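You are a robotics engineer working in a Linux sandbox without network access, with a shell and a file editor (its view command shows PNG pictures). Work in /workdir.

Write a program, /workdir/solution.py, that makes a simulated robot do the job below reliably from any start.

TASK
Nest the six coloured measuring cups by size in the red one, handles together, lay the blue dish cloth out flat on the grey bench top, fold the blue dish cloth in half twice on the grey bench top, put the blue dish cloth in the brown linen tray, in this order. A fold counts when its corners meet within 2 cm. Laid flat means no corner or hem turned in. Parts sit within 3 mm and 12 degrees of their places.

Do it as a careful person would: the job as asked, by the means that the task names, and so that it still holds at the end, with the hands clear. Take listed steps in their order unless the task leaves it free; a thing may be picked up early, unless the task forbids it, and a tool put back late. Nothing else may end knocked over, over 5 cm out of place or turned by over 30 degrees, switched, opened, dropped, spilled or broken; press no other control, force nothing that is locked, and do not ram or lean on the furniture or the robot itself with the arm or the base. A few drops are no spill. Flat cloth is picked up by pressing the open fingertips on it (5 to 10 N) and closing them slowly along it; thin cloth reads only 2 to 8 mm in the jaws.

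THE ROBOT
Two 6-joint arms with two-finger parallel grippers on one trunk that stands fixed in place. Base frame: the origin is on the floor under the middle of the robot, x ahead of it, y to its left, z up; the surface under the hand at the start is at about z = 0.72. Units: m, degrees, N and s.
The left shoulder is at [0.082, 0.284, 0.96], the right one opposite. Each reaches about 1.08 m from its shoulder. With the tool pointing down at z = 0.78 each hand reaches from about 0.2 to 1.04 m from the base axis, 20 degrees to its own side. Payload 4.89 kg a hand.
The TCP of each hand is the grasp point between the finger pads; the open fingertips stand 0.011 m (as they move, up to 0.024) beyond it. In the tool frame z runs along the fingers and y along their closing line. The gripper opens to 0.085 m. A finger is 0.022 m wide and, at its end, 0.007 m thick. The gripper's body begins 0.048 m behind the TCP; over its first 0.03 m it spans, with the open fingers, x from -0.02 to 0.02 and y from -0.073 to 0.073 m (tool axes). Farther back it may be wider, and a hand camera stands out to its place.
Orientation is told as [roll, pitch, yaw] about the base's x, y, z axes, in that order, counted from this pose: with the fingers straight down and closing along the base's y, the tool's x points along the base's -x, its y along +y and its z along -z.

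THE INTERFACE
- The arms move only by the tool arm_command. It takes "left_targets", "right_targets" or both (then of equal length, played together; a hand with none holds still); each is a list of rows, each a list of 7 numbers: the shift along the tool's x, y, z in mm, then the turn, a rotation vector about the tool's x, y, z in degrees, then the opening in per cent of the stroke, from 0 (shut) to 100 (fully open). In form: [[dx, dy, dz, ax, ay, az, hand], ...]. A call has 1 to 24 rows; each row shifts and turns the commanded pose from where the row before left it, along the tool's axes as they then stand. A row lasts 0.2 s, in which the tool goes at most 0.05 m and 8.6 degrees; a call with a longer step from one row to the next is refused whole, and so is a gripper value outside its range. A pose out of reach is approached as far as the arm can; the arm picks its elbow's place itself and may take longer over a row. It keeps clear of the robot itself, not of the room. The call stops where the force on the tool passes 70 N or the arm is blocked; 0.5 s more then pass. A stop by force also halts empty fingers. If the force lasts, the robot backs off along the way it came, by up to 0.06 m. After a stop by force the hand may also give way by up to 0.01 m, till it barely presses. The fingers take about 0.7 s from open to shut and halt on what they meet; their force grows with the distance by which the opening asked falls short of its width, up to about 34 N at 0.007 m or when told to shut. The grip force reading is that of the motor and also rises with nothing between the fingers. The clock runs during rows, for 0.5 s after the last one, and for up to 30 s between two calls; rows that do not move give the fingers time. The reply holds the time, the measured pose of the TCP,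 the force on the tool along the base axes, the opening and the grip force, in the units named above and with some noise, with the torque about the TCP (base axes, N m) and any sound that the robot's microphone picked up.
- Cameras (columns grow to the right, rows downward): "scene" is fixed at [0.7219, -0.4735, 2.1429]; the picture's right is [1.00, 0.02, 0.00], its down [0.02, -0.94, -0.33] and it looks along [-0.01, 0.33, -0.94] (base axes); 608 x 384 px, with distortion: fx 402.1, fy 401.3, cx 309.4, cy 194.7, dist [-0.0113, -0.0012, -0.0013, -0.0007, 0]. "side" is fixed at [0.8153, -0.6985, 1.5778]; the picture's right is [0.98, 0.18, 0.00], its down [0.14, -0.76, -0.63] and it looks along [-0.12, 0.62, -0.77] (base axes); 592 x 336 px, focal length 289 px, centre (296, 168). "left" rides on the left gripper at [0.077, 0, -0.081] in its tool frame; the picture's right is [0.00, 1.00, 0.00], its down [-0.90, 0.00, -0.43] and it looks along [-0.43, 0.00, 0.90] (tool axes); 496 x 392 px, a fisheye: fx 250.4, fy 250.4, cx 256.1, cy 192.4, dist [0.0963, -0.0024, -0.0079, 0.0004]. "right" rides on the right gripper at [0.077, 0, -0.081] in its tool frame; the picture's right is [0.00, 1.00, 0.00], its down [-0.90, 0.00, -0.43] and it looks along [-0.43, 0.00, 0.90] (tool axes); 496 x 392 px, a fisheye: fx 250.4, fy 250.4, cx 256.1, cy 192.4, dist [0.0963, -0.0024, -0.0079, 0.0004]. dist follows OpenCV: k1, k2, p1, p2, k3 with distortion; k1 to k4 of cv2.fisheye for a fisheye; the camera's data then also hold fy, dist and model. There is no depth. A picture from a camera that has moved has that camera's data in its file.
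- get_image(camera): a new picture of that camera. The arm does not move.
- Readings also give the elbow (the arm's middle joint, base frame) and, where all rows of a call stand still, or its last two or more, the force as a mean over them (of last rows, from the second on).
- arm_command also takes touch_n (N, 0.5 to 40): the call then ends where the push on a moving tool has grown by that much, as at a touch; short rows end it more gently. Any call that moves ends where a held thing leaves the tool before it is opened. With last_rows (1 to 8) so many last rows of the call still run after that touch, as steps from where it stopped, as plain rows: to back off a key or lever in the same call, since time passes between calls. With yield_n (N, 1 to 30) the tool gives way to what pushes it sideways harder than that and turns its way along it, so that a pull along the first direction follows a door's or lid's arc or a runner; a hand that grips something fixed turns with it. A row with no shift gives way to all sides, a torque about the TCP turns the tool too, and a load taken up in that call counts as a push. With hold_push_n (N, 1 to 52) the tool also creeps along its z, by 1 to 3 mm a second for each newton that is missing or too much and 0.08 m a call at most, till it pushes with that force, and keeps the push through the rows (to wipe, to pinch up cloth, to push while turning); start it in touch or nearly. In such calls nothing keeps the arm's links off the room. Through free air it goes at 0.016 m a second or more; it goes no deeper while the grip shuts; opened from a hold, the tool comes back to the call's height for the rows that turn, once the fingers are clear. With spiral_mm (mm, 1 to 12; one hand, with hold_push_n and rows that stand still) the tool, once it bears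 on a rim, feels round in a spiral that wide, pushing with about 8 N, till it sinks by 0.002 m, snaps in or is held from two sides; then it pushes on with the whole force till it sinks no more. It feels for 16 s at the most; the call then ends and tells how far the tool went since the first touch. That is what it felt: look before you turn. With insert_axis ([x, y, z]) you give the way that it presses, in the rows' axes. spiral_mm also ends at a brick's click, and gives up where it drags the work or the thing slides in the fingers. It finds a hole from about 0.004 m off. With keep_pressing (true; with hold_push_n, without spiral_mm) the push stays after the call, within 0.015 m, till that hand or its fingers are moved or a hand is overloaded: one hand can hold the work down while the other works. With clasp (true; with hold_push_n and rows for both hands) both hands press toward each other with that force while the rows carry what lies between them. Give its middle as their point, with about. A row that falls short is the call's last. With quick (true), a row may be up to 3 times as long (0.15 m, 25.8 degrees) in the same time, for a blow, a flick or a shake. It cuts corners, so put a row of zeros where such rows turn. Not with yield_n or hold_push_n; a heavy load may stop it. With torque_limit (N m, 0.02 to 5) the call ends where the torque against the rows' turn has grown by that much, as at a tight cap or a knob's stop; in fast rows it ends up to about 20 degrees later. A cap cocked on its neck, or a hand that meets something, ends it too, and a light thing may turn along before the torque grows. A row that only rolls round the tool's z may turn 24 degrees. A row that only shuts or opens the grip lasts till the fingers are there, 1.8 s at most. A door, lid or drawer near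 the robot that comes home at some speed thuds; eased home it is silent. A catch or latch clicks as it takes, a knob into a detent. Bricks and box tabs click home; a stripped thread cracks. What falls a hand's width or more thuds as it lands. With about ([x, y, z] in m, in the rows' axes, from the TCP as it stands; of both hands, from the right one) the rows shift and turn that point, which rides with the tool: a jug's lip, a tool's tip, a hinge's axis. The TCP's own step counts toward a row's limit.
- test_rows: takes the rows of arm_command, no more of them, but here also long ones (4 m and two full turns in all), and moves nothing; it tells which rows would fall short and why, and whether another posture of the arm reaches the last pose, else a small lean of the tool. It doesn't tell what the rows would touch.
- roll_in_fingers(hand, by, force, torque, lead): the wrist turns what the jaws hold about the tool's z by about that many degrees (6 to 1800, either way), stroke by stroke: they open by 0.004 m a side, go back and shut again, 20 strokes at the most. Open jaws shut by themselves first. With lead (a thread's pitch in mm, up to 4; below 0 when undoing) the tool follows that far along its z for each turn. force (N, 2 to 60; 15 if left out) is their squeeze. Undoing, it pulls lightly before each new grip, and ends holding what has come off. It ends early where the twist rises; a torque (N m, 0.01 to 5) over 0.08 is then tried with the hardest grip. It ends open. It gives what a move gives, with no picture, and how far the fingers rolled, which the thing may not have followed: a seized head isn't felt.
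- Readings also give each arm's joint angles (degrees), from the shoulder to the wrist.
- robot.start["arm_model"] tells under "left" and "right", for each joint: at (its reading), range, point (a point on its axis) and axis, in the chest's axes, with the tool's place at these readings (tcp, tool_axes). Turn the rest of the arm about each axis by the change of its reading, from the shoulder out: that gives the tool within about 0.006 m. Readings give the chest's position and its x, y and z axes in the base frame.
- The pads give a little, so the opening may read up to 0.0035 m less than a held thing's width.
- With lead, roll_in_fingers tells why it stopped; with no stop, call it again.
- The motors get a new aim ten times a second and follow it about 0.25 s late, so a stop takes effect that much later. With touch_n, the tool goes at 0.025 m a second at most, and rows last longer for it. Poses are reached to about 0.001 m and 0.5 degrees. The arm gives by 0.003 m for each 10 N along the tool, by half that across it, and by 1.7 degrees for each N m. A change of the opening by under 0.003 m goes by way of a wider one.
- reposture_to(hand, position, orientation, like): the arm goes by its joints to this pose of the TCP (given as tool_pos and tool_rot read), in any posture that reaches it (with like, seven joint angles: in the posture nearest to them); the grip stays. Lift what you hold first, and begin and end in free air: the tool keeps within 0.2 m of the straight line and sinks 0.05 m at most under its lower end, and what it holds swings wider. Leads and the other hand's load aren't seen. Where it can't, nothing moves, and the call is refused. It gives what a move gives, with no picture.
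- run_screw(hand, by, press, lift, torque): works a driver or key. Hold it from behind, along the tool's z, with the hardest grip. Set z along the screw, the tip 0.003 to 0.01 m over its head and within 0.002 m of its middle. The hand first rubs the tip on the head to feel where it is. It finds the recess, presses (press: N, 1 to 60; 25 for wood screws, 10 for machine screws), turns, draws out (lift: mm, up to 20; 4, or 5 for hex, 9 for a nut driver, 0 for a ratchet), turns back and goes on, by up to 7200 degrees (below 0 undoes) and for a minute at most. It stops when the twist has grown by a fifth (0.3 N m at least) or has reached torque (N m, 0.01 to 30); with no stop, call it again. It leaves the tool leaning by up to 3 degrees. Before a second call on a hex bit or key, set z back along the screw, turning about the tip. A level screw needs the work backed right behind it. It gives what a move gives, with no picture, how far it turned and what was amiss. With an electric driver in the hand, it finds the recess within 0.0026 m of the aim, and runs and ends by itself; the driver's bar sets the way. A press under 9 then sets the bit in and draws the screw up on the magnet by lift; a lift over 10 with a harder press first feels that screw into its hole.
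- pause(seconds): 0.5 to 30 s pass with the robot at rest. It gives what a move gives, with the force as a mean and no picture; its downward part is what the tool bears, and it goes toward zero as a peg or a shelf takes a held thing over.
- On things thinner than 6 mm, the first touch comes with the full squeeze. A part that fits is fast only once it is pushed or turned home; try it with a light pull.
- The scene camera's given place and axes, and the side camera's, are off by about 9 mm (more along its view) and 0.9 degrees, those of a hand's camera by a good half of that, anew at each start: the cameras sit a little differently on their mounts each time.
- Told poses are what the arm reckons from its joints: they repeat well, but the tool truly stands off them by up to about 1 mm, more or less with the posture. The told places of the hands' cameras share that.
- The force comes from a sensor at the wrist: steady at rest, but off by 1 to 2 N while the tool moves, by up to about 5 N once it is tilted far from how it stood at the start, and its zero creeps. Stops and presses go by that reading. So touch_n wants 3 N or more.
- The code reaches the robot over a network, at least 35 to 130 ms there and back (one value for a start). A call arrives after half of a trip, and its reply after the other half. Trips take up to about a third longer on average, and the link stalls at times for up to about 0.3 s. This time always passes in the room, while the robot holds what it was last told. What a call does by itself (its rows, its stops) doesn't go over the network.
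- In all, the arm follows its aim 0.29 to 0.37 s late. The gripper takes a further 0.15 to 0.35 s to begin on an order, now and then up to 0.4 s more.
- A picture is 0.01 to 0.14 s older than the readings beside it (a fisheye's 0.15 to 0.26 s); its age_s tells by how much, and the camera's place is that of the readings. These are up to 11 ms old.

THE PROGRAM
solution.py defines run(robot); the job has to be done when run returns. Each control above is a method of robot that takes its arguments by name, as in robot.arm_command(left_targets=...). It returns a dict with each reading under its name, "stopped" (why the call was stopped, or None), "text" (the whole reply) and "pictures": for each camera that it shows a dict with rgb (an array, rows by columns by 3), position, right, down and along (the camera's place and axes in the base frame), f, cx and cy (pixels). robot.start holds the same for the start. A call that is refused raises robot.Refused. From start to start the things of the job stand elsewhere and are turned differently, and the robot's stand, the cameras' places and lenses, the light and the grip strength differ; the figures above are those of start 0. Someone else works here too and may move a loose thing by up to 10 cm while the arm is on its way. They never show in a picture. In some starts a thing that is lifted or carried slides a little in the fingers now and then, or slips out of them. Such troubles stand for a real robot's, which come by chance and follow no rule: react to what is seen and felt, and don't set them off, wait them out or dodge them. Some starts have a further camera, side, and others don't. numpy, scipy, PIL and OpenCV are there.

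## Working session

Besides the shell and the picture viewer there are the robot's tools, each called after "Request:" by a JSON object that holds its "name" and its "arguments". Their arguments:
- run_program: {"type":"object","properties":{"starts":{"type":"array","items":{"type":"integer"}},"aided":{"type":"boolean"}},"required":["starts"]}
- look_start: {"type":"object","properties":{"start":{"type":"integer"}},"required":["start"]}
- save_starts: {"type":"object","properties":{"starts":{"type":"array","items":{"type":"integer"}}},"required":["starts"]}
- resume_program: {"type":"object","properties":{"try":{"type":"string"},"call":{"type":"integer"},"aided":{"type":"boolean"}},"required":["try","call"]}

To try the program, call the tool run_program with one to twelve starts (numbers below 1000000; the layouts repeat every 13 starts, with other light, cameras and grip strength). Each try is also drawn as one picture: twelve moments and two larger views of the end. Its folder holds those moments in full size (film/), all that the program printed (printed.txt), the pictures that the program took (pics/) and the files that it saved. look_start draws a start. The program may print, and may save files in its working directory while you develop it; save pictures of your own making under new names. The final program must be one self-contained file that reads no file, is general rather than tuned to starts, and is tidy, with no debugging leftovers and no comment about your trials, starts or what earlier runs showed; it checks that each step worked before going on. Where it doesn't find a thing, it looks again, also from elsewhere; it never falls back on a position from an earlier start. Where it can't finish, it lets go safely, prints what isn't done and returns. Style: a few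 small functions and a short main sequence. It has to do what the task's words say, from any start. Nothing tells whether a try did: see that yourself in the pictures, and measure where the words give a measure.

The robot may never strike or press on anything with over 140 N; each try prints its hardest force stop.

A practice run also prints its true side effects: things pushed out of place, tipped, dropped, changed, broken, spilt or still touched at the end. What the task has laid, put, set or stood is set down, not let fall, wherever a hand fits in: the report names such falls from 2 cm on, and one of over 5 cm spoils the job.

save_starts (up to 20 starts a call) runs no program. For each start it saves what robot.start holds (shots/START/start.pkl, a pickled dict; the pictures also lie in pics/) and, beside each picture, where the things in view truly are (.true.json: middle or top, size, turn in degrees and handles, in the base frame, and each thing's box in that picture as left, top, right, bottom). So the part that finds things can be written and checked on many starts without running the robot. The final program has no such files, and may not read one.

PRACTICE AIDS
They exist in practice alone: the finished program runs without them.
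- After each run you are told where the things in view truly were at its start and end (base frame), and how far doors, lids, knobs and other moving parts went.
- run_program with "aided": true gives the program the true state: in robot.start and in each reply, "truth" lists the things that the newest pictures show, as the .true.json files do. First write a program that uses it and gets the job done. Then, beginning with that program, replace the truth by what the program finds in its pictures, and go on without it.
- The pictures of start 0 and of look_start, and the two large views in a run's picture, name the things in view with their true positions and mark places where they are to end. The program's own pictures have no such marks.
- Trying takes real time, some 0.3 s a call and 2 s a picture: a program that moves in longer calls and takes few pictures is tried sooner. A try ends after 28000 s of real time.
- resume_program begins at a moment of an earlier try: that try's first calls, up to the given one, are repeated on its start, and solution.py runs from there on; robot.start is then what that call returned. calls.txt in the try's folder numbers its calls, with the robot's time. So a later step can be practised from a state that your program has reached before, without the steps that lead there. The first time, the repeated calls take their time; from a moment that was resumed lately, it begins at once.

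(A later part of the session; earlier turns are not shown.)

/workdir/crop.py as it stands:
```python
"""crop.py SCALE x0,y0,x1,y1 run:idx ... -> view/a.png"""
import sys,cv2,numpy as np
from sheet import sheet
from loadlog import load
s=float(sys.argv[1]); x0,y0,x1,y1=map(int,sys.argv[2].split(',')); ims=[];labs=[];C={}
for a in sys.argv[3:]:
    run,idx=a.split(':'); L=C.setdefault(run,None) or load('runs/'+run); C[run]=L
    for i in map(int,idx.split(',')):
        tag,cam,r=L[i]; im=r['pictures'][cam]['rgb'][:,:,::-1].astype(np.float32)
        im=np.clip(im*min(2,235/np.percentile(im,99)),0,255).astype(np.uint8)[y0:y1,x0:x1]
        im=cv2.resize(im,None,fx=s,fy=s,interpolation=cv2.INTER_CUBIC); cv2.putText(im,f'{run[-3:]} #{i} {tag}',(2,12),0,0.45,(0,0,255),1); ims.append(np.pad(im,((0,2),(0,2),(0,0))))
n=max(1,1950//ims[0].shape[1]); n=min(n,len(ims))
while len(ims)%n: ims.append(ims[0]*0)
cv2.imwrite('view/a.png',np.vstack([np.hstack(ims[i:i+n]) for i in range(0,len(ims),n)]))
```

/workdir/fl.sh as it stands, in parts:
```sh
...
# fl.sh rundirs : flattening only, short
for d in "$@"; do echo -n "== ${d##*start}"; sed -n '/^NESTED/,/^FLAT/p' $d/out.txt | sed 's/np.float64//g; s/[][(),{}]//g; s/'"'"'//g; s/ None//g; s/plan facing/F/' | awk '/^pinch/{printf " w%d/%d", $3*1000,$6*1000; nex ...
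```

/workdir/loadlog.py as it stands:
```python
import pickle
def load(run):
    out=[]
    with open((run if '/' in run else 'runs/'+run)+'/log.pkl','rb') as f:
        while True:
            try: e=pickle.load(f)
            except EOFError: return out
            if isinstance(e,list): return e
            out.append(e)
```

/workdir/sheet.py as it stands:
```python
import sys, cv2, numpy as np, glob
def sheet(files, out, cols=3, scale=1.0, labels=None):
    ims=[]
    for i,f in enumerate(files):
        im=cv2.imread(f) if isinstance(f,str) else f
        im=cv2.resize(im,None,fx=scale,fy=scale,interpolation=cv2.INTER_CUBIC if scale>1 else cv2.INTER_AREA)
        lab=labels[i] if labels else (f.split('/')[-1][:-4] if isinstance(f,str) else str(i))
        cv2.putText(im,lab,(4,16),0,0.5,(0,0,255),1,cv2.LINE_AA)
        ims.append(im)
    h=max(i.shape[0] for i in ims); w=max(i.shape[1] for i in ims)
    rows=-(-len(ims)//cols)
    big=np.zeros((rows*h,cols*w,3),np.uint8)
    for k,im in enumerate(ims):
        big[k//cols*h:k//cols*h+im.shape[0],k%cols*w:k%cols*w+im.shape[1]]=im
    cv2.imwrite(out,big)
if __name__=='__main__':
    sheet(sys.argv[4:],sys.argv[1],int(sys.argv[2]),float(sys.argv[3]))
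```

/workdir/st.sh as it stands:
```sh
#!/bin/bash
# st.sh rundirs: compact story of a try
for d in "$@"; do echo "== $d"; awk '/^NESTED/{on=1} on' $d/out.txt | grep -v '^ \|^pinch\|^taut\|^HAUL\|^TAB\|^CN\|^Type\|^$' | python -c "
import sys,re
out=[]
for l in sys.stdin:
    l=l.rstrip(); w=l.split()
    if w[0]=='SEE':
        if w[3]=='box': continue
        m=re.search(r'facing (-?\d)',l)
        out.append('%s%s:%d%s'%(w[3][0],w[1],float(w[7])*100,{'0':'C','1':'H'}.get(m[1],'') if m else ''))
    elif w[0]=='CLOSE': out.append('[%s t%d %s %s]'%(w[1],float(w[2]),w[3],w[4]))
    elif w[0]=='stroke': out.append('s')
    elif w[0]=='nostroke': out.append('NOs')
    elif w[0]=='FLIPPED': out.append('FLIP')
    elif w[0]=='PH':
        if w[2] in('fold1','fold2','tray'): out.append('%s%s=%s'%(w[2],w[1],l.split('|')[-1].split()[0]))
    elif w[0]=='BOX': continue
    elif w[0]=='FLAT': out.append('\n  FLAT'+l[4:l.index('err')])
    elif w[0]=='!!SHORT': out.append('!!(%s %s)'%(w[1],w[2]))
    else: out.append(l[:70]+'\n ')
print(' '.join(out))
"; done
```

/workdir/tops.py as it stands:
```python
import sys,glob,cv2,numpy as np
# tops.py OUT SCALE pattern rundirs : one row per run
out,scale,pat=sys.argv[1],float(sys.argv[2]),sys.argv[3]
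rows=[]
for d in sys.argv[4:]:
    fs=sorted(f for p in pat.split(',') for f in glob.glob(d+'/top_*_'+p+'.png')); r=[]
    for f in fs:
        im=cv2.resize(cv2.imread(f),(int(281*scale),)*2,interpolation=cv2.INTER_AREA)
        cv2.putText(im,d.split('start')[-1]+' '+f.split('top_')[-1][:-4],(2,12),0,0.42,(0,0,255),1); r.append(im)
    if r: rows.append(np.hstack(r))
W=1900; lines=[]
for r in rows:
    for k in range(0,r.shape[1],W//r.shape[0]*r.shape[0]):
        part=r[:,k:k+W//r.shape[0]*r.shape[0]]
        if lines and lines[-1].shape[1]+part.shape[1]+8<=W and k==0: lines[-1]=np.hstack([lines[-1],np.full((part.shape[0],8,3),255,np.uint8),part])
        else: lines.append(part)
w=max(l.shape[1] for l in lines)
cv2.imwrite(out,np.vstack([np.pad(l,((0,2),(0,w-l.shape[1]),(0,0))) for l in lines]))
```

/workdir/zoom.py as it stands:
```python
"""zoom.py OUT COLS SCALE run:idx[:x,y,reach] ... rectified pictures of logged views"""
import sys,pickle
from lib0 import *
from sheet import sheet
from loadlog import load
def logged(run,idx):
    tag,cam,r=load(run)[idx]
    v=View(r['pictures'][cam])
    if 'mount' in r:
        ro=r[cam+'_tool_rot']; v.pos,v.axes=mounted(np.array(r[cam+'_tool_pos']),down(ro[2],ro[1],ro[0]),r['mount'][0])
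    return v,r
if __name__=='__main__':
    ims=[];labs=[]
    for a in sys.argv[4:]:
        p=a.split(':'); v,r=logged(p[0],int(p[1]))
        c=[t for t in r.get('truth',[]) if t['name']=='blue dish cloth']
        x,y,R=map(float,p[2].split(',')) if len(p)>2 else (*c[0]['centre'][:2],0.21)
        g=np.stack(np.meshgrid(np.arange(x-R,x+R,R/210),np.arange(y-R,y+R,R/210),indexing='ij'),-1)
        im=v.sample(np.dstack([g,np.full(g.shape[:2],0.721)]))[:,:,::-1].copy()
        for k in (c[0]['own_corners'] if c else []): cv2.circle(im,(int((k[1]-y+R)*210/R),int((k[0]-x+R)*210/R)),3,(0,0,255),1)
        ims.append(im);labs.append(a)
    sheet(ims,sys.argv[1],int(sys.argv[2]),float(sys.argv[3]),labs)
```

```bash
cd /workdir; for s in 243 244 245 246 247 248 249 250 251 252 253 254; do echo "== $s"; grep -E '^(PH|DROOP|SPOILT|!!SHORT|TAB T|STACK)' runs/060_start$s/out.txt | grep -v 'bit[12]\|laid[12]\|laidT\|TAB' | sed 's/ 0\.7[0-9]* [0-9.]*$//' | cut -c1-170; done
```

```text
== 243
PH #89 fold1     2   -3   2 |   -8    0  20 | 21 [39.9, 40.8]
SPOILT the corners of a fold don't meet 1081.5
== 244
PH #45 fold1    -2    0   2 |    0    2   2 | 2 [40.9, 40.0]
PH #54 fold2     1    2   3 |    1   -1   1 |   -5   -2   7 |    1    1   6 | 9 [40.0, 40.0]
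STACK #55 2 0.0
PH #58 slid      1    1   3 |    1   -1   1 |   -5   -2   6 |    1    0   6 | 8 [40.0, 64.8]
DROOP [[6.0, -8.0], [6.0, -11.0]]
PH #59 taken     2    1   3 |    2   -1   1 |   -7   -1   7 |    2    0   6 | 11 [40.0, 4.0]
PH #61 tray      3    2   7 |    0    0   6 |   -9   -4  11 |    6    2  11 | 16 [40.0, 40.0]
STACK #62 T -70.2328
== 245
PH #95 fold1     0    3   2 |   -2    7  15 | 16 [39.6, 39.6]
== 246
PH #64 fold1     0    2   5 |  -10   16   1 | 18 [39.9, 39.9]
PH #71 fold2     6   -3   5 |    5   -3   1 |    0   -4  10 |  -11   11   8 | 22 [40.3, 39.5]
STACK #72 2 0.0
PH #75 slid      6   -4   5 |    4   -4   1 |   -1   -4  10 |  -10   11   8 | 23 [40.3, 65.1]
DROOP [[4.0, -4.0], [6.0, -10.0]]
PH #76 taken     7   -4   5 |    6   -4   1 |   -2   -4  10 |  -10   11   8 | 23 [40.3, 3.2]
PH #78 tray     10    0   9 |    9    0   6 |  -11  -11  11 |   -8   11  21 | 25 [40.3, 40.3]
STACK #79 T -33.6901
== 247
PH #59 fold1     3    3   2 |   10    0   2 | 10 [40.3, 40.3]
PH #66 fold2    -3   -6   3 |   -5   -3   1 |    4    9   8 |    4   -1   3 | 17 [40.3, 40.3]
STACK #67 2 0.0
PH #70 slid     -3   -6   3 |   -5   -3   1 |    2   10   8 |    4    0   3 | 17 [40.3, 65.1]
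DROOP [[2.0, 1.0], [5.0, -10.0]]
PH #71 taken    -2   -8   3 |   -4   -5   1 |    1   14  10 |    5   -2   3 | 23 [40.3, 3.8]
PH #73 tray     -1  -10   8 |   -4   -8   6 |    0   19  15 |    5   -2   9 | 29 [40.3, 40.9]
STACK #74 T -75.4655
== 248
PH #57 fold1    12   -7  17 |    9    4   0 | 21 [39.8, 40.6]
PH #64 fold2    -3   -7  15 |    5    9   1 |    0    3  17 |   -1   -3  18 | 23 [40.6, 40.2]
STACK #65 2 0.0
PH #68 slid     -3   -8  14 |    4    9   1 |   -1    2  14 |    0   -3  15 | 23 [40.6, 65.1]
DROOP [[3.0, 8.0], [8.0, 1.0]]
PH #69 taken    -2   -8  14 |    4   10   1 |   -1    3  15 |    0   -4  16 | 23 [40.6, 5.1]
PH #71 tray      0   -9  10 |    2   11   6 |   -3    1  16 |    1   -2  16 | 20 [40.6, 41.0]
STACK #72 T -88.9584
== 249
PH #57 fold1     0    0   2 |   -1    0   2 | 2 [40.0, 40.0]
PH #64 fold2     2   -1   3 |    2   -1   1 |   -6   -1  10 |    1    2  13 | 12 [40.3, 40.3]
STACK #65 2 0.0
PH #68 slid      2    0   3 |    2   -1   1 |   -6   -1  10 |    2    2  13 | 12 [40.3, 64.8]
DROOP [[4.0, -15.0], [5.0, -11.0]]
PH #69 taken     4   -1   3 |    4   -2   1 |   -8    0  11 |    0    4  14 | 16 [40.3, 3.2]
PH #71 tray      5   -2   8 |   11   -2   6 |  -12    0  15 |   -4    4  20 | 25 [40.3, 40.3]
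STACK #72 T -67.1094
== 250
PH #69 fold1    -5    4   1 |   -5   -3   1 | 6 [39.6, 39.9]
PH #76 fold2     2    2   4 |   -1   -3   4 |   -3   -1   8 |    2    3   8 | 8 [40.3, 40.3]
STACK #77 2 0.0
PH #80 slid      2    2   4 |   -2   -3   4 |   -4    0   8 |    2    3   8 | 8 [40.3, 64.7]
DROOP [[4.0, -8.0], [5.0, -12.0]]
PH #81 taken     2    2   4 |   -1   -3   4 |   -3   -1   8 |    3    3   8 | 8 [40.3, 4.3]
PH #83 tray      1    1   9 |    0   -3   9 |   -5   -1  13 |    3    2  14 | 9 [40.3, 39.9]
STACK #84 T -84.6442
== 251
!!SHORT left 93.5 [0.9655, 0.1776, 0.8928] [0.9657, 0.1777, 0.883] stopped in row 6 (left hand): the held thing left the tool; the commanded pose is now the measured one 
PH #49 fold1     1   -1   1 |    3   -2   4 | 5 [40.0, 40.0]
PH #56 fold2    -2   -2   2 |    0   -1   1 |    1    3   5 |    3   -1   3 | 6 [40.8, 40.5]
STACK #57 2 0.0
PH #60 slid     -2   -2   2 |    0    0   1 |    0    2   5 |    3   -1   3 | 5 [40.8, 65.3]
DROOP [[3.0, -3.0], [5.0, -10.0]]
PH #61 taken    -3   -2   2 |   -1   -1   1 |    0    3   5 |    2   -1   3 | 6 [40.8, 6.0]
PH #63 tray     -1   -1   7 |   -2   -2   6 |   -1    3  10 |    3    0   8 | 6 [40.8, 40.5]
STACK #64 T -101.31
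== 252
PH #44 fold1    -1    5   1 |    9  -12   9 | 17 [40.0, 40.4]
PH #51 fold2     5   -4   3 |    0   -4   1 |  -12   10   6 |    7   -3   4 | 23 [39.6, 40.0]
STACK #52 2 0.0
PH #55 slid      5   -3   3 |    0   -4   1 |  -12    9   6 |    7   -3   4 | 23 [39.6, 65.2]
DROOP [[4.0, 0.0], [4.0, -6.0]]
PH #56 taken     5   -3   3 |    1   -3   1 |  -13   10   6 |    7   -3   4 | 24 [39.6, 6.0]
PH #58 tray      6   -4   7 |    1   -4   6 |  -13   14  11 |    6   -5   9 | 27 [39.6, 40.0]
STACK #59 T -37.875
== 253
PH #45 fold1     1   -5   1 |    1    0   1 | 5 [40.0, 40.4]
PH #52 fold2     1   -2   2 |    4   -1   1 |   -5    1  10 |    1    2  10 | 13 [40.0, 40.0]
STACK #53 2 0.0
PH #56 slid      0   -1   2 |    3   -1   1 |   -5    1   9 |    0    1  10 | 11 [40.0, 65.2]
DROOP [[2.0, -15.0], [6.0, -14.0]]
PH #57 taken     1   -2   2 |    4   -1   1 |   -6    1   9 |    1    1  10 | 13 [40.0, 3.2]
PH #59 tray      5   -2   7 |    4   -2   6 |  -14    1  11 |    4    3  14 | 20 [40.0, 40.0]
STACK #60 T -65.1363
== 254
PH #51 fold1    -1    1   1 |    3   -1   1 | 3 [40.0, 40.0]
PH #58 fold2     4    0   2 |    3   -1   1 |   -9    0   5 |    2    2   4 | 13 [40.0, 39.6]
STACK #59 2 0.0
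PH #62 slid      4    0   2 |    3   -1   1 |   -9    0   5 |    1    2   4 | 13 [40.0, 65.2]
DROOP [[6.0, -17.0], [10.0, -22.0]]
PH #63 taken     4    0   2 |    4   -1   1 |   -9    0   6 |    2    2   4 | 14 [40.0, 9.9]
PH #65 tray      4    0   8 |    5    0   6 |  -12   -3  11 |    3    2   9 | 18 [40.0, 40.7]
STACK #66 T -104.5889
```

```bash
cd /workdir && ./st.sh runs/060_start24[3-9] runs/060_start250 | grep -v '^ *$\|DROOP\|INTRAY\|STACK' | cut -c1-1500; head -20 runs/060_start244/out.txt | cut -c1-200
```

```text
== runs/060_start243
NESTED 158.3
  p0:15H p1:39H p2:54H p3:66H p4:82C p5:85C o6:80 [#34 t383 bbww c151,c151,c34,c34,c45,c45,c52,c52,c64,c64,c66,c66] FLIP o7:81 [#40 t454 wwbb c102,c102,c66,c66,c55,c55,c48,c48,c40,c40,c33,c33] FLIP o8:86 [#46 t525 bbww c32,c32,c33,c33,c32,c32,c31,c31,c32,c32] s s s s s s s s s s o9:86 [#51 t641 bbww c27,c27,c31,c31,c30,c30,c31,c31,c33,c33] FLIP o10:86 [#57 t711 wwbb c32,c32,c32,c32,c31,c31,c32,c32,c31,c31] s s s s s s s s s s o11:85 [#62 t827 wwbb c39,c39,c39,c39,c37,c37,c35,c35,c32,c32] p12:85C o13:80 [#68 t882 bbbw c34,c34,c27,c27,c35,c35,c49,c49,c80,c80,c55,c55,c14,c14,c54,c54,t10,t6] p14:80C p15:92C o16:95 [#75 t961 wbbw ok] 
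  FLAT [332, 335, 329, 330] 0.728  fold1#89=21 SPOILT the corners of a fold don't meet 1081.5
  p18:24H
== runs/060_start244
NESTED 173.1
  p0:16H p1:50H p2:80C p3:91C o4:95 [#31 t331 wwbb ok] 
  SIDE [0.676, -0.054] box 0 true [0.0, 0.002]
== runs/060_start245
NESTED 182.0
  p0:18H p1:37H p2:56H p3:71H p4:76C p5:81H p6:71H p7:68H p8:74C p9:83C o10:82 [#42 t549 bwwb c96,c96,c68,c68,c58,c58,c52,c52,c41,c41,c38,c38] FLIP o11:90 [#48 t619 bwwb c34,c34,c33,c33,c62,c62,c31,c31,c31,c31,t12,t11] FLIP o12:85 [#54 t688 bwwb c36,c36,c37,c37,c52,c52,c36,c36,c35,c35] FLIP o13:89 [#60 t758 bwwb c33,c33,c34,c34,c60,c60,c32,c32,c31,c31,t12,t12] p14:89H o15:87 [#66 t817 wwww c24,c24,c21,c21,c25,c25,c39,c39,t9,t6] s s s s s s s s s s o16:90 [#71 t925 wwbw c17,c17,c17,c17,c17,c17,c31,c31,t12,t6] FLIP o17:96 [#77 t996 bbww c26,c26,t9] s s s o18:95 [#82 t1042 bbww ok] 
  FLAT [332, 331, 333, 329] 0.73  fold1#95=16
== runs/060_start246
NESTED 168.8
  p0:19H p1:47C o2:93 [#29 t250 bbww c12,c12,t13] s s s o3:94 [#34 t296 bbww t15] s o4:94 [#39 t326 bbww t16] FLIP o5:96 [#45 t397 wwbb t16] s o6:97 [#50 t424 wwbb t9] 
  SIDE [0.577, -0.035] box 0 true [0.002, 0.002]
== runs/060_start247
NESTED 161.7
  p0:18H p1:44H p2:71C p3:88C o4:88 [#33 t313 wwbb c13,c13,c29,c29,c31,c31,c34,c34] s s s s s s s s o5:90 [#39 t416 wwbb c39,c39,c30,c30,c34,c34] FLIP o6:96 [#45 t484 bbww ok] 
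  SIDE [0.688, -0.013] box -2 true [0.001, 0.005]
== runs/060_start248
NESTED 160.4
  p0:19H p1:34H p2:46H p3:63H p4:49H p5:62H p6:90C o7:94 [#34 t429 bwwb c13,c13] s s o8:94 [#39 t466 bwwb ok] 
  SIDE [0.576, -0.053] box -9 true [0.004, 0.005]
== runs/060_start249
NESTED 177.1
  p0:20H p1:40H p2:54H p3:65H p4:73H p5:89C o6:91 [#32 t408 bbww c48,c48,c35,c35,t13] FLIP o7:96 [#38 t479 wwbb t13] s o8:96 [#43 t508 wwbb t8] 
  SIDE [0.582, 0.083] box 0 true [-0.001, 0.001]
== runs/060_start250
NESTED 171.0
  p0:19H p1:30H p2:39H p3:67H p4:74C p5:85C p6:78C p7:74C o8:85 [#39 t449 wwww c29,c29,c29,c29,c27,c27,c27,c27,c28,c28,c14,c14,t11,t12,t9] s s s s s s s s s s s s s s s o9:84 [#44 t568 wwbb c34,c34,c32,c32,c34,c34,c36,c36,c37,c37,t11] FLIP o10:95 [#50 t641 bbww t10] s o11:95 [#55 t666 bbww t8] 
  SIDE [0.622, 0.029] box 0 true [0.001, 0.001]
BENCH 0.5422 -0.057 [0.7913, -0.4247, 0.725] 19.7989 [0.7222, 0.17, 0.72] ('err', np.float64(-0.002), [-0.005, 0.002, 0.0], np.float64(0.0))
TRY orange 0.0775 37.6
seated orange True 43.2
TRY yellow 0.0698 63.9
seated yellow True 69.7
TRY green 0.0617 98.4
seated green True 104.4
TRY blue 0.0536 131.1
seated blue True 137.5
TRY purple 0.0456 166.6
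seated purple True 173.1
NESTED 173.1
SEE 0 #26 p t 176.6 area 0.160 [] ('open', 0.2, [164, 94, 62, 205], 0.795) plan facing 1 yaw -6 span 0.165/0.280 away 1
pinch True [0.0025, 0.0031] 198.3
taut 0.1603 0.2452 stopped in row 18 (left hand): the force on the tool changed by as much as was asked; the commanded pose now lies on the row's line, as far along as the tool got
SEE 1 #27 p t 219.8 area 0.509 [98] ('open', 0.53, [256, 300, 218, 219], 0.76) plan facing 1 yaw -45 span 0.232/0.280 away 1
pinch True [0.0019, 0.0025] 239.7
taut 0.2274 0.2215 stopped in row 4 (left hand): the force on the tool changed by as much as was asked; the commanded pose now lies on the row's line, as far along as the tool got
SEE 2 #28 p t 256.4 area 0.803 [99, 98, 83, 82] ('open', 0.86, [299, 270, 334, 223], 0.743) plan facing 0 yaw -2 span 0.225/0.240 away 0
pinch True [0.0025, 0.0025] 267.7
```

```bash
cd /workdir
python - <<'E'
from loadlog import load
L=load('runs/060_start244'); last=None
for i,e in enumerate(L):
    for t in e[2].get('truth',[]):
        if t['name'].startswith('purple'):
            k=(round(t['yaw']),[round(x,3) for x in t['centre']])
            if k!=last: print(i,e[0],e[1],e[2]['time_s'],k); last=k
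E
sed -n 20,60p runs/060_start244/out.txt | cut -c1-180 | head -14; python tops.py view/a.png 0.62 'p,open' runs/060_start243 runs/060_start245 runs/060_start250
```

```text
0 view right 2.6 (-98, [0.683, 0.182, 0.76])
24 view left 161.5 (90, [0.776, 0.254, 0.852])
25 view left 173.1 (150, [0.743, 0.237, 0.78])
pinch True [0.0025, 0.0025] 267.7
taut 0.2196 0.2401 None
SEE 3 #29 p t 288.6 area 0.910 [94, 98, 95, 86] ('open', 0.96, [333, 335, 281, 319], 0.747) plan facing 0 yaw 2 span 0.223/0.240 away 1
pinch True [0.0025, 0.0025] 300.6
taut 0.2181 0.2393 None
SEE 4 #30 open t 318.4 area 0.956 [] ('open', 1.0, [335, 334, 334, 334], 0.726) None
CLOSE #31 331.5 wwbb ok | ([335, 334, 334, 334], 0.726, [15, 3, 3, 2])
FLAT [335, 334, 334, 334] 0.726 err [[-6, 14], [-2, -3], [-2, -2], [-2, -2]]
CN #35 corner [0.855 0.098] yaw -1.4 fit 0.99 err [[-2, -2]]
CN #36 corner [ 0.852 -0.234] yaw -0.6 fit 1.00 err [[-3, -1]]
CN #37 corner [0.52  0.104] yaw -1.2 fit 0.99 err [[-3, -1]]
CN #38 corner [ 0.519 -0.231] yaw 1.8 fit 0.99 err [[-1, -1]]
TAB 1 True [1.5, 1.9] 369.6
taut 0.265 0.2772 stopped in row 4 (left hand): the force on the tool changed by as much as was asked; the commanded pose now lies on the row's line, as far along as the tool got
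```

View /workdir/view/a.png

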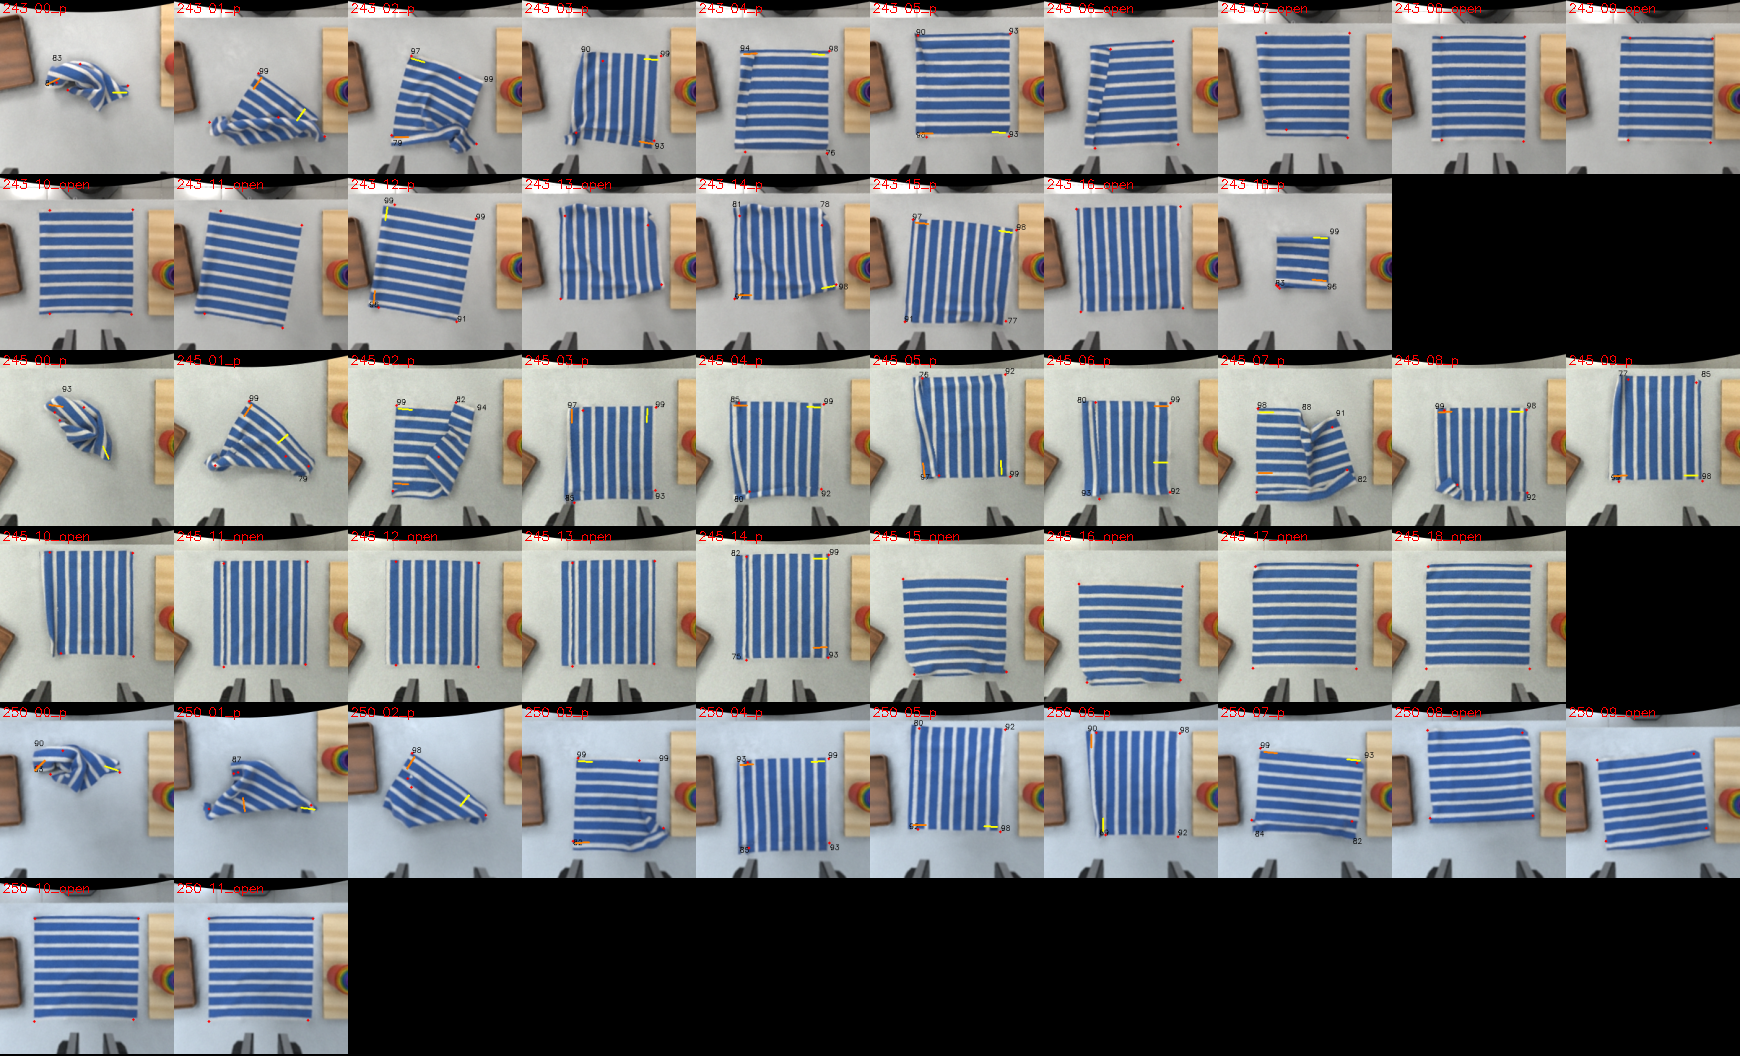

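```bash
cd /workdir && for s in 243 245 246 247 248 249 250 251 252 253 254 244; do echo $s $(grep '^CLOSE' runs/060_start$s/out.txt | tail -1 | cut -c1-110) '|' $(grep '^FLAT' runs/060_start$s/out.txt | sed 's/.*err//'); done; A=""; for s in 243 245 246 247 248 252 249 253; do A="$A 060_start$s:$(grep '^CLOSE' runs/060_start$s/out.txt | tail -1 | awk '{print substr($2,2)}')"; done; python closeups.py view/b.png $A; python crop.py 1.5 100,40,400,330 060_start244:24,25; grep -n "" runs/060_start244/calls.txt | sed -n 98,112p
```

```text
243 CLOSE #75 961.9 wbbw ok | ([332, 335, 329, 330], 0.728, [3, 1, 1, 2]) | [[-3, 1], [-2, 0], [-1, -2], [1, 3]]
245 CLOSE #82 1042.9 bbww ok | ([332, 331, 333, 329], 0.73, [5, 9, 2, 1]) | [[-5, 0], [-6, -7], [0, -2], [-1, -1]]
246 CLOSE #50 424.9 wwbb t9 | ([332, 327, 329, 337], 0.737, [1, 12, 0, 0]) | [[-1, -2], [-8, -10], [0, 0], [0, 1]]
247 CLOSE #45 484.3 bbww ok | ([338, 339, 328, 335], 0.727, [1, 1, 2, 2]) | [[-1, 1], [1, -1], [2, -2], [0, 3]]
248 CLOSE #39 466.7 bwwb ok | ([331, 327, 324, 336], 0.73, [2, 4, 2, 1]) | [[-2, 1], [-4, -2], [0, -3], [2, -1]]
249 CLOSE #43 508.4 wwbb t8 | ([331, 332, 326, 334], 0.735, [5, 7, 0, 0]) | [[-4, 3], [-3, -7], [0, 0], [0, 1]]
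250 CLOSE #55 666.4 bbww t8 | ([335, 328, 321, 331], 0.737, [2, 6, 1, 10]) | [[-3, -1], [-7, 0], [1, -1], [7, 8]]
251 CLOSE #35 289.8 bwwb ok | ([327, 333, 328, 332], 0.73, [5, 1, 4, 0]) | [[-4, 3], [-2, -1], [4, -2], [0, 0]]
252 CLOSE #30 307.2 bwbb ok | ([336, 315, 309, 335], 0.741, [2, 3, 25, 3]) | [[-2, 0], [-3, -1], [24, -9], [-3, 2]]
253 CLOSE #31 331.2 wwbb ok | ([336, 338, 331, 331], 0.729, [4, 1, 3, 2]) | [[-5, 2], [0, -1], [0, -4], [-2, -1]]
254 CLOSE #33 292.6 wwbb ok | ([334, 333, 337, 333], 0.729, [1, 1, 1, 17]) | [[-1, 0], [-1, -1], [0, -1], [11, 14]]
244 CLOSE #31 331.5 wwbb ok | ([335, 334, 334, 334], 0.726, [15, 3, 3, 2]) | [[-6, 14], [-2, -3], [-2, -2], [-2, -2]]
98:98 161.6 s get_image
99:99 163.9 s arm_command
100:100 166.6 s arm_command
101:101 168.6 s arm_command
102:102 169.7 s arm_command
103:103 171.3 s arm_command
104:104 173.1 s arm_command
105:105 173.2 s get_image
106:106 176.6 s arm_command
107:107 176.7 s get_image
108:108 180.3 s arm_command
109:109 184.5 s arm_command
110:110 196.1 s arm_command
111:111 198.3 s arm_command
112:112 203.6 s arm_command
```

View /workdir/view/b.png

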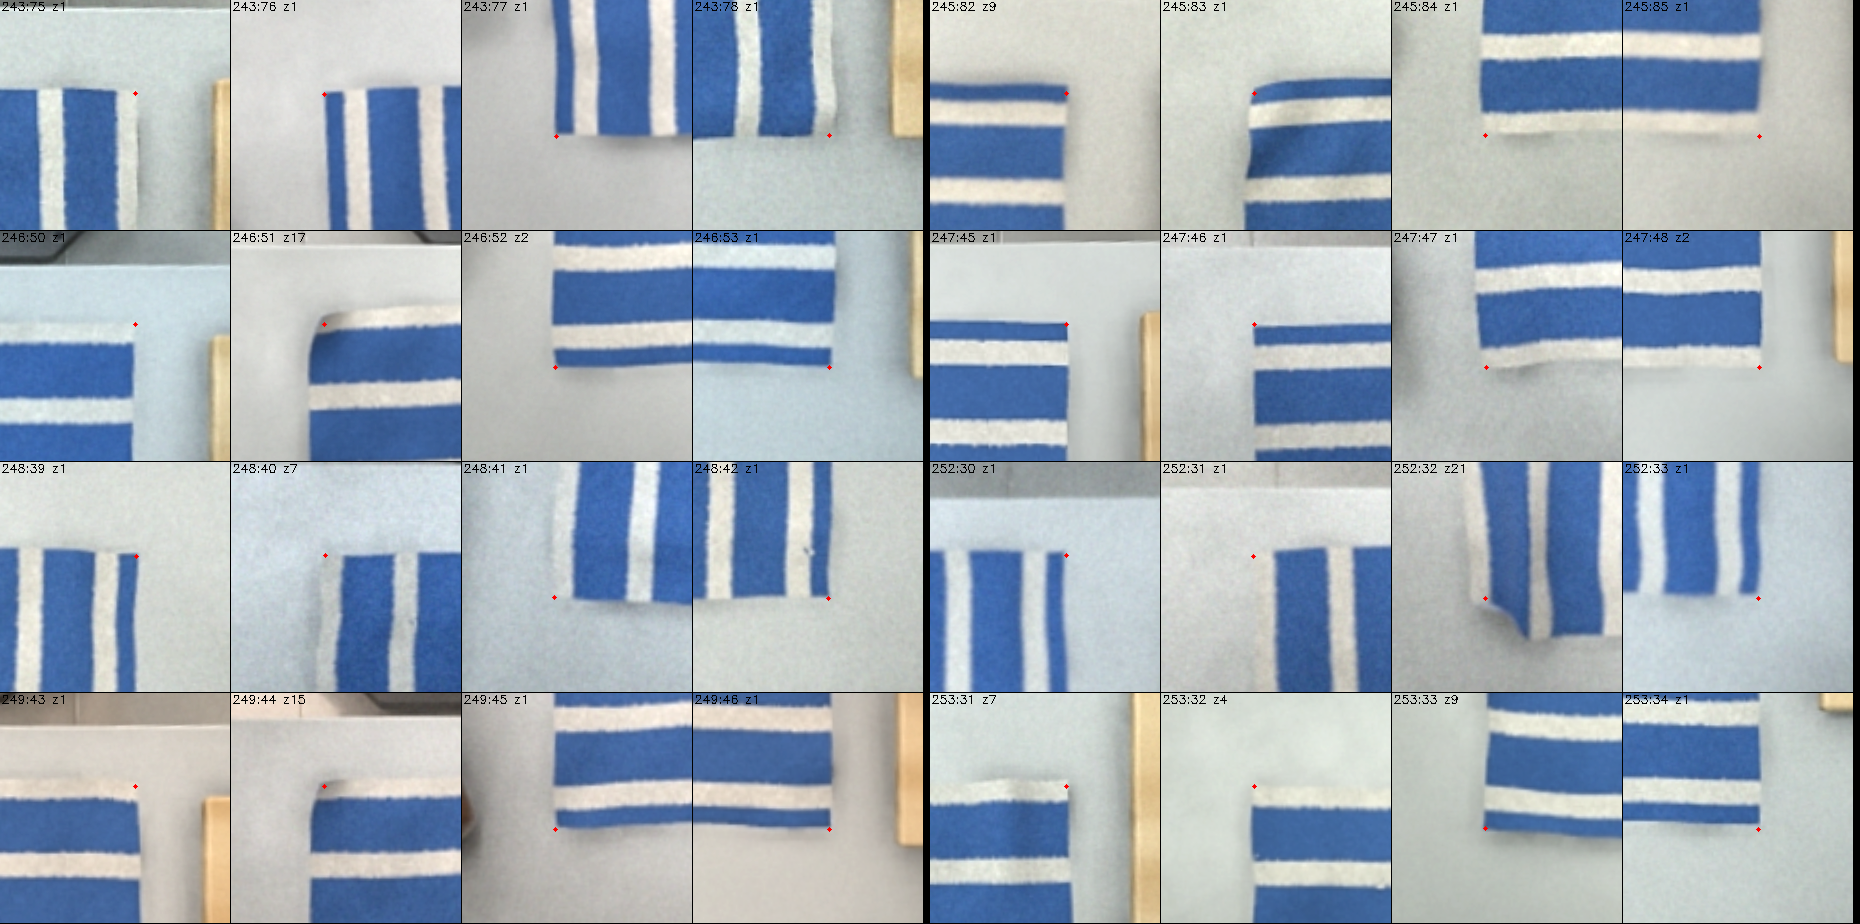

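View /workdir/view/a.png

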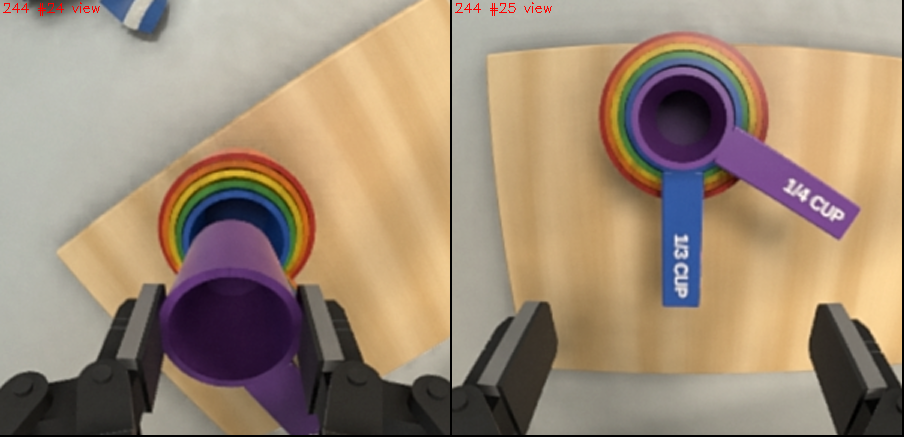

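```bash
cd /workdir && for s in 243 245 247 248; do echo "== $s"; sed -n '/^FLAT/,$p' runs/060_start$s/out.txt | grep -E '^(CN|PH|TAB|taut)' | cut -c1-130 | head -24 | sed 's/stopped in row.*/stop/; s/corner //' | awk '/fold1/{print; exit} {print}'; done
```

```text
== 243
CN #79 [0.751 0.141] yaw -0.9 fit 0.97 err [[0, 2]]
CN #80 [ 0.754 -0.192] yaw -0.8 fit 0.99 err [[-2, -1]]
CN #81 [0.422 0.138] yaw 0.3 fit 0.98 err [[-2, -1]]
CN #82 [ 0.428 -0.196] yaw 1.8 fit 0.99 err [[0, 0]]
TAB 1 True [2.1, 2.4] 999.6
taut 0.265 0.2844 None
PH #83 bit1   -277   -1  64 | -269    2  57 | 284 [2.1, 2.4] 0.792 1002.5
PH #86 laid1   -11   -1  24 |  -26   -2  19 | 32 [2.1, 2.4] 0.751 1011.6
CN #87 [0.736 0.126] yaw -2.3 fit 0.99 err [[0, 0], [2, -3]]
CN #88 [ 0.743 -0.204] yaw 1.0 fit 0.97 err [[6, -3], [-2, -3]]
PH #89 fold1     2   -3   2 |   -8    0  20 | 21 [39.9, 40.8] 0.741 1027.3
== 245
CN #86 [0.853 0.118] yaw -0.7 fit 0.99 err [[-3, -1]]
CN #87 [ 0.854 -0.215] yaw 0.6 fit 0.99 err [[-3, -1]]
CN #88 [0.518 0.12 ] yaw -0.0 fit 0.98 err [[-4, -2]]
CN #89 [ 0.519 -0.214] yaw 1.4 fit 0.99 err [[-8, -6]]
TAB 1 True [1.6, 1.6] 1079.9
taut 0.265 0.2753 stop
PH #90 bit1   -290    3  72 | -285    4  74 | 298 [1.6, 1.6] 0.795 1082.7
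PH #93 laid1   -22    2  35 |  -16    2  36 | 41 [1.6, 1.6] 0.757 1091.8
CN #94 [0.838 0.119] yaw -1.2 fit 0.99 err [[-2, -2], [-2, 1]]
CN #95 [ 0.839 -0.215] yaw 1.7 fit 0.98 err [[-1, -1], [1, -8]]
PH #95 fold1     0    3   2 |   -2    7  15 | 16 [39.6, 39.6] 0.736 1104.3
== 247
CN #49 [0.853 0.136] yaw 2.2 fit 0.99 err [[-3, 2]]
CN #50 [ 0.857 -0.198] yaw 2.8 fit 0.99 err [[-1, -3]]
CN #51 [0.519 0.134] yaw 1.3 fit 0.92 err [[-3, -1]]
CN #52 [ 0.521 -0.203] yaw -0.3 fit 0.87 err [[-2, 0]]
TAB 1 True [2.1, 2.1] 521.7
taut 0.265 0.2743 stop
PH #53 bit1   -286   -6  70 | -301   -8  65 | 308 [2.1, 2.1] 0.792 524.6
PH #56 laid1   -17    0  34 |  -27   -4  31 | 41 [1.8, 2.1] 0.755 533.7
CN #57 [0.843 0.139] yaw -0.2 fit 0.99 err [[2, 3], [-1, 0]]
CN #58 [ 0.86  -0.193] yaw 4.0 fit 0.99 err [[1, -2], [11, -2]]
PH #59 fold1     3    3   2 |   10    0   2 | 10 [40.3, 40.3] 0.737 548.8
== 248
CN #43 [0.755 0.095] yaw -1.0 fit 0.99 err [[-1, -1]]
CN #44 [ 0.755 -0.239] yaw -0.3 fit 0.99 err [[0, 0]]
CN #45 [0.424 0.097] yaw -0.1 fit 0.98 err [[-1, 1]]
CN #46 [ 0.424 -0.232] yaw -2.0 fit 0.98 err [[0, -1]]
CN #47 [0.753 0.091] yaw -1.9 fit 0.99 err [[-1, 0]]
CN #48 [ 0.747 -0.244] yaw -1.4 fit 0.99 err [[1, 0]]
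CN #49 [0.423 0.098] yaw -1.4 fit 0.98 err [[-1, 1]]
CN #50 [ 0.421 -0.233] yaw -3.0 fit 0.98 err [[1, -2]]
TAB 1 True [2.3, 2.0] 526.7
taut 0.265 0.2798 stop
PH #51 bit1   -273    2  58 | -280    9  76 | 290 [2.3, 2.0] 0.798 529.9
PH #54 laid1   -16   -4  18 |   -4    3  35 | 35 [2.3, 2.0] 0.756 538.8
CN #55 [0.743 0.095] yaw -1.8 fit 0.97 err [[2, 4], [14, -3]]
CN #56 [ 0.741 -0.232] yaw 4.6 fit 0.99 err [[1, -1], [10, 3]]
PH #57 fold1    12   -7  17 |    9    4   0 | 21 [39.8, 40.6] 0.738 558.9
```

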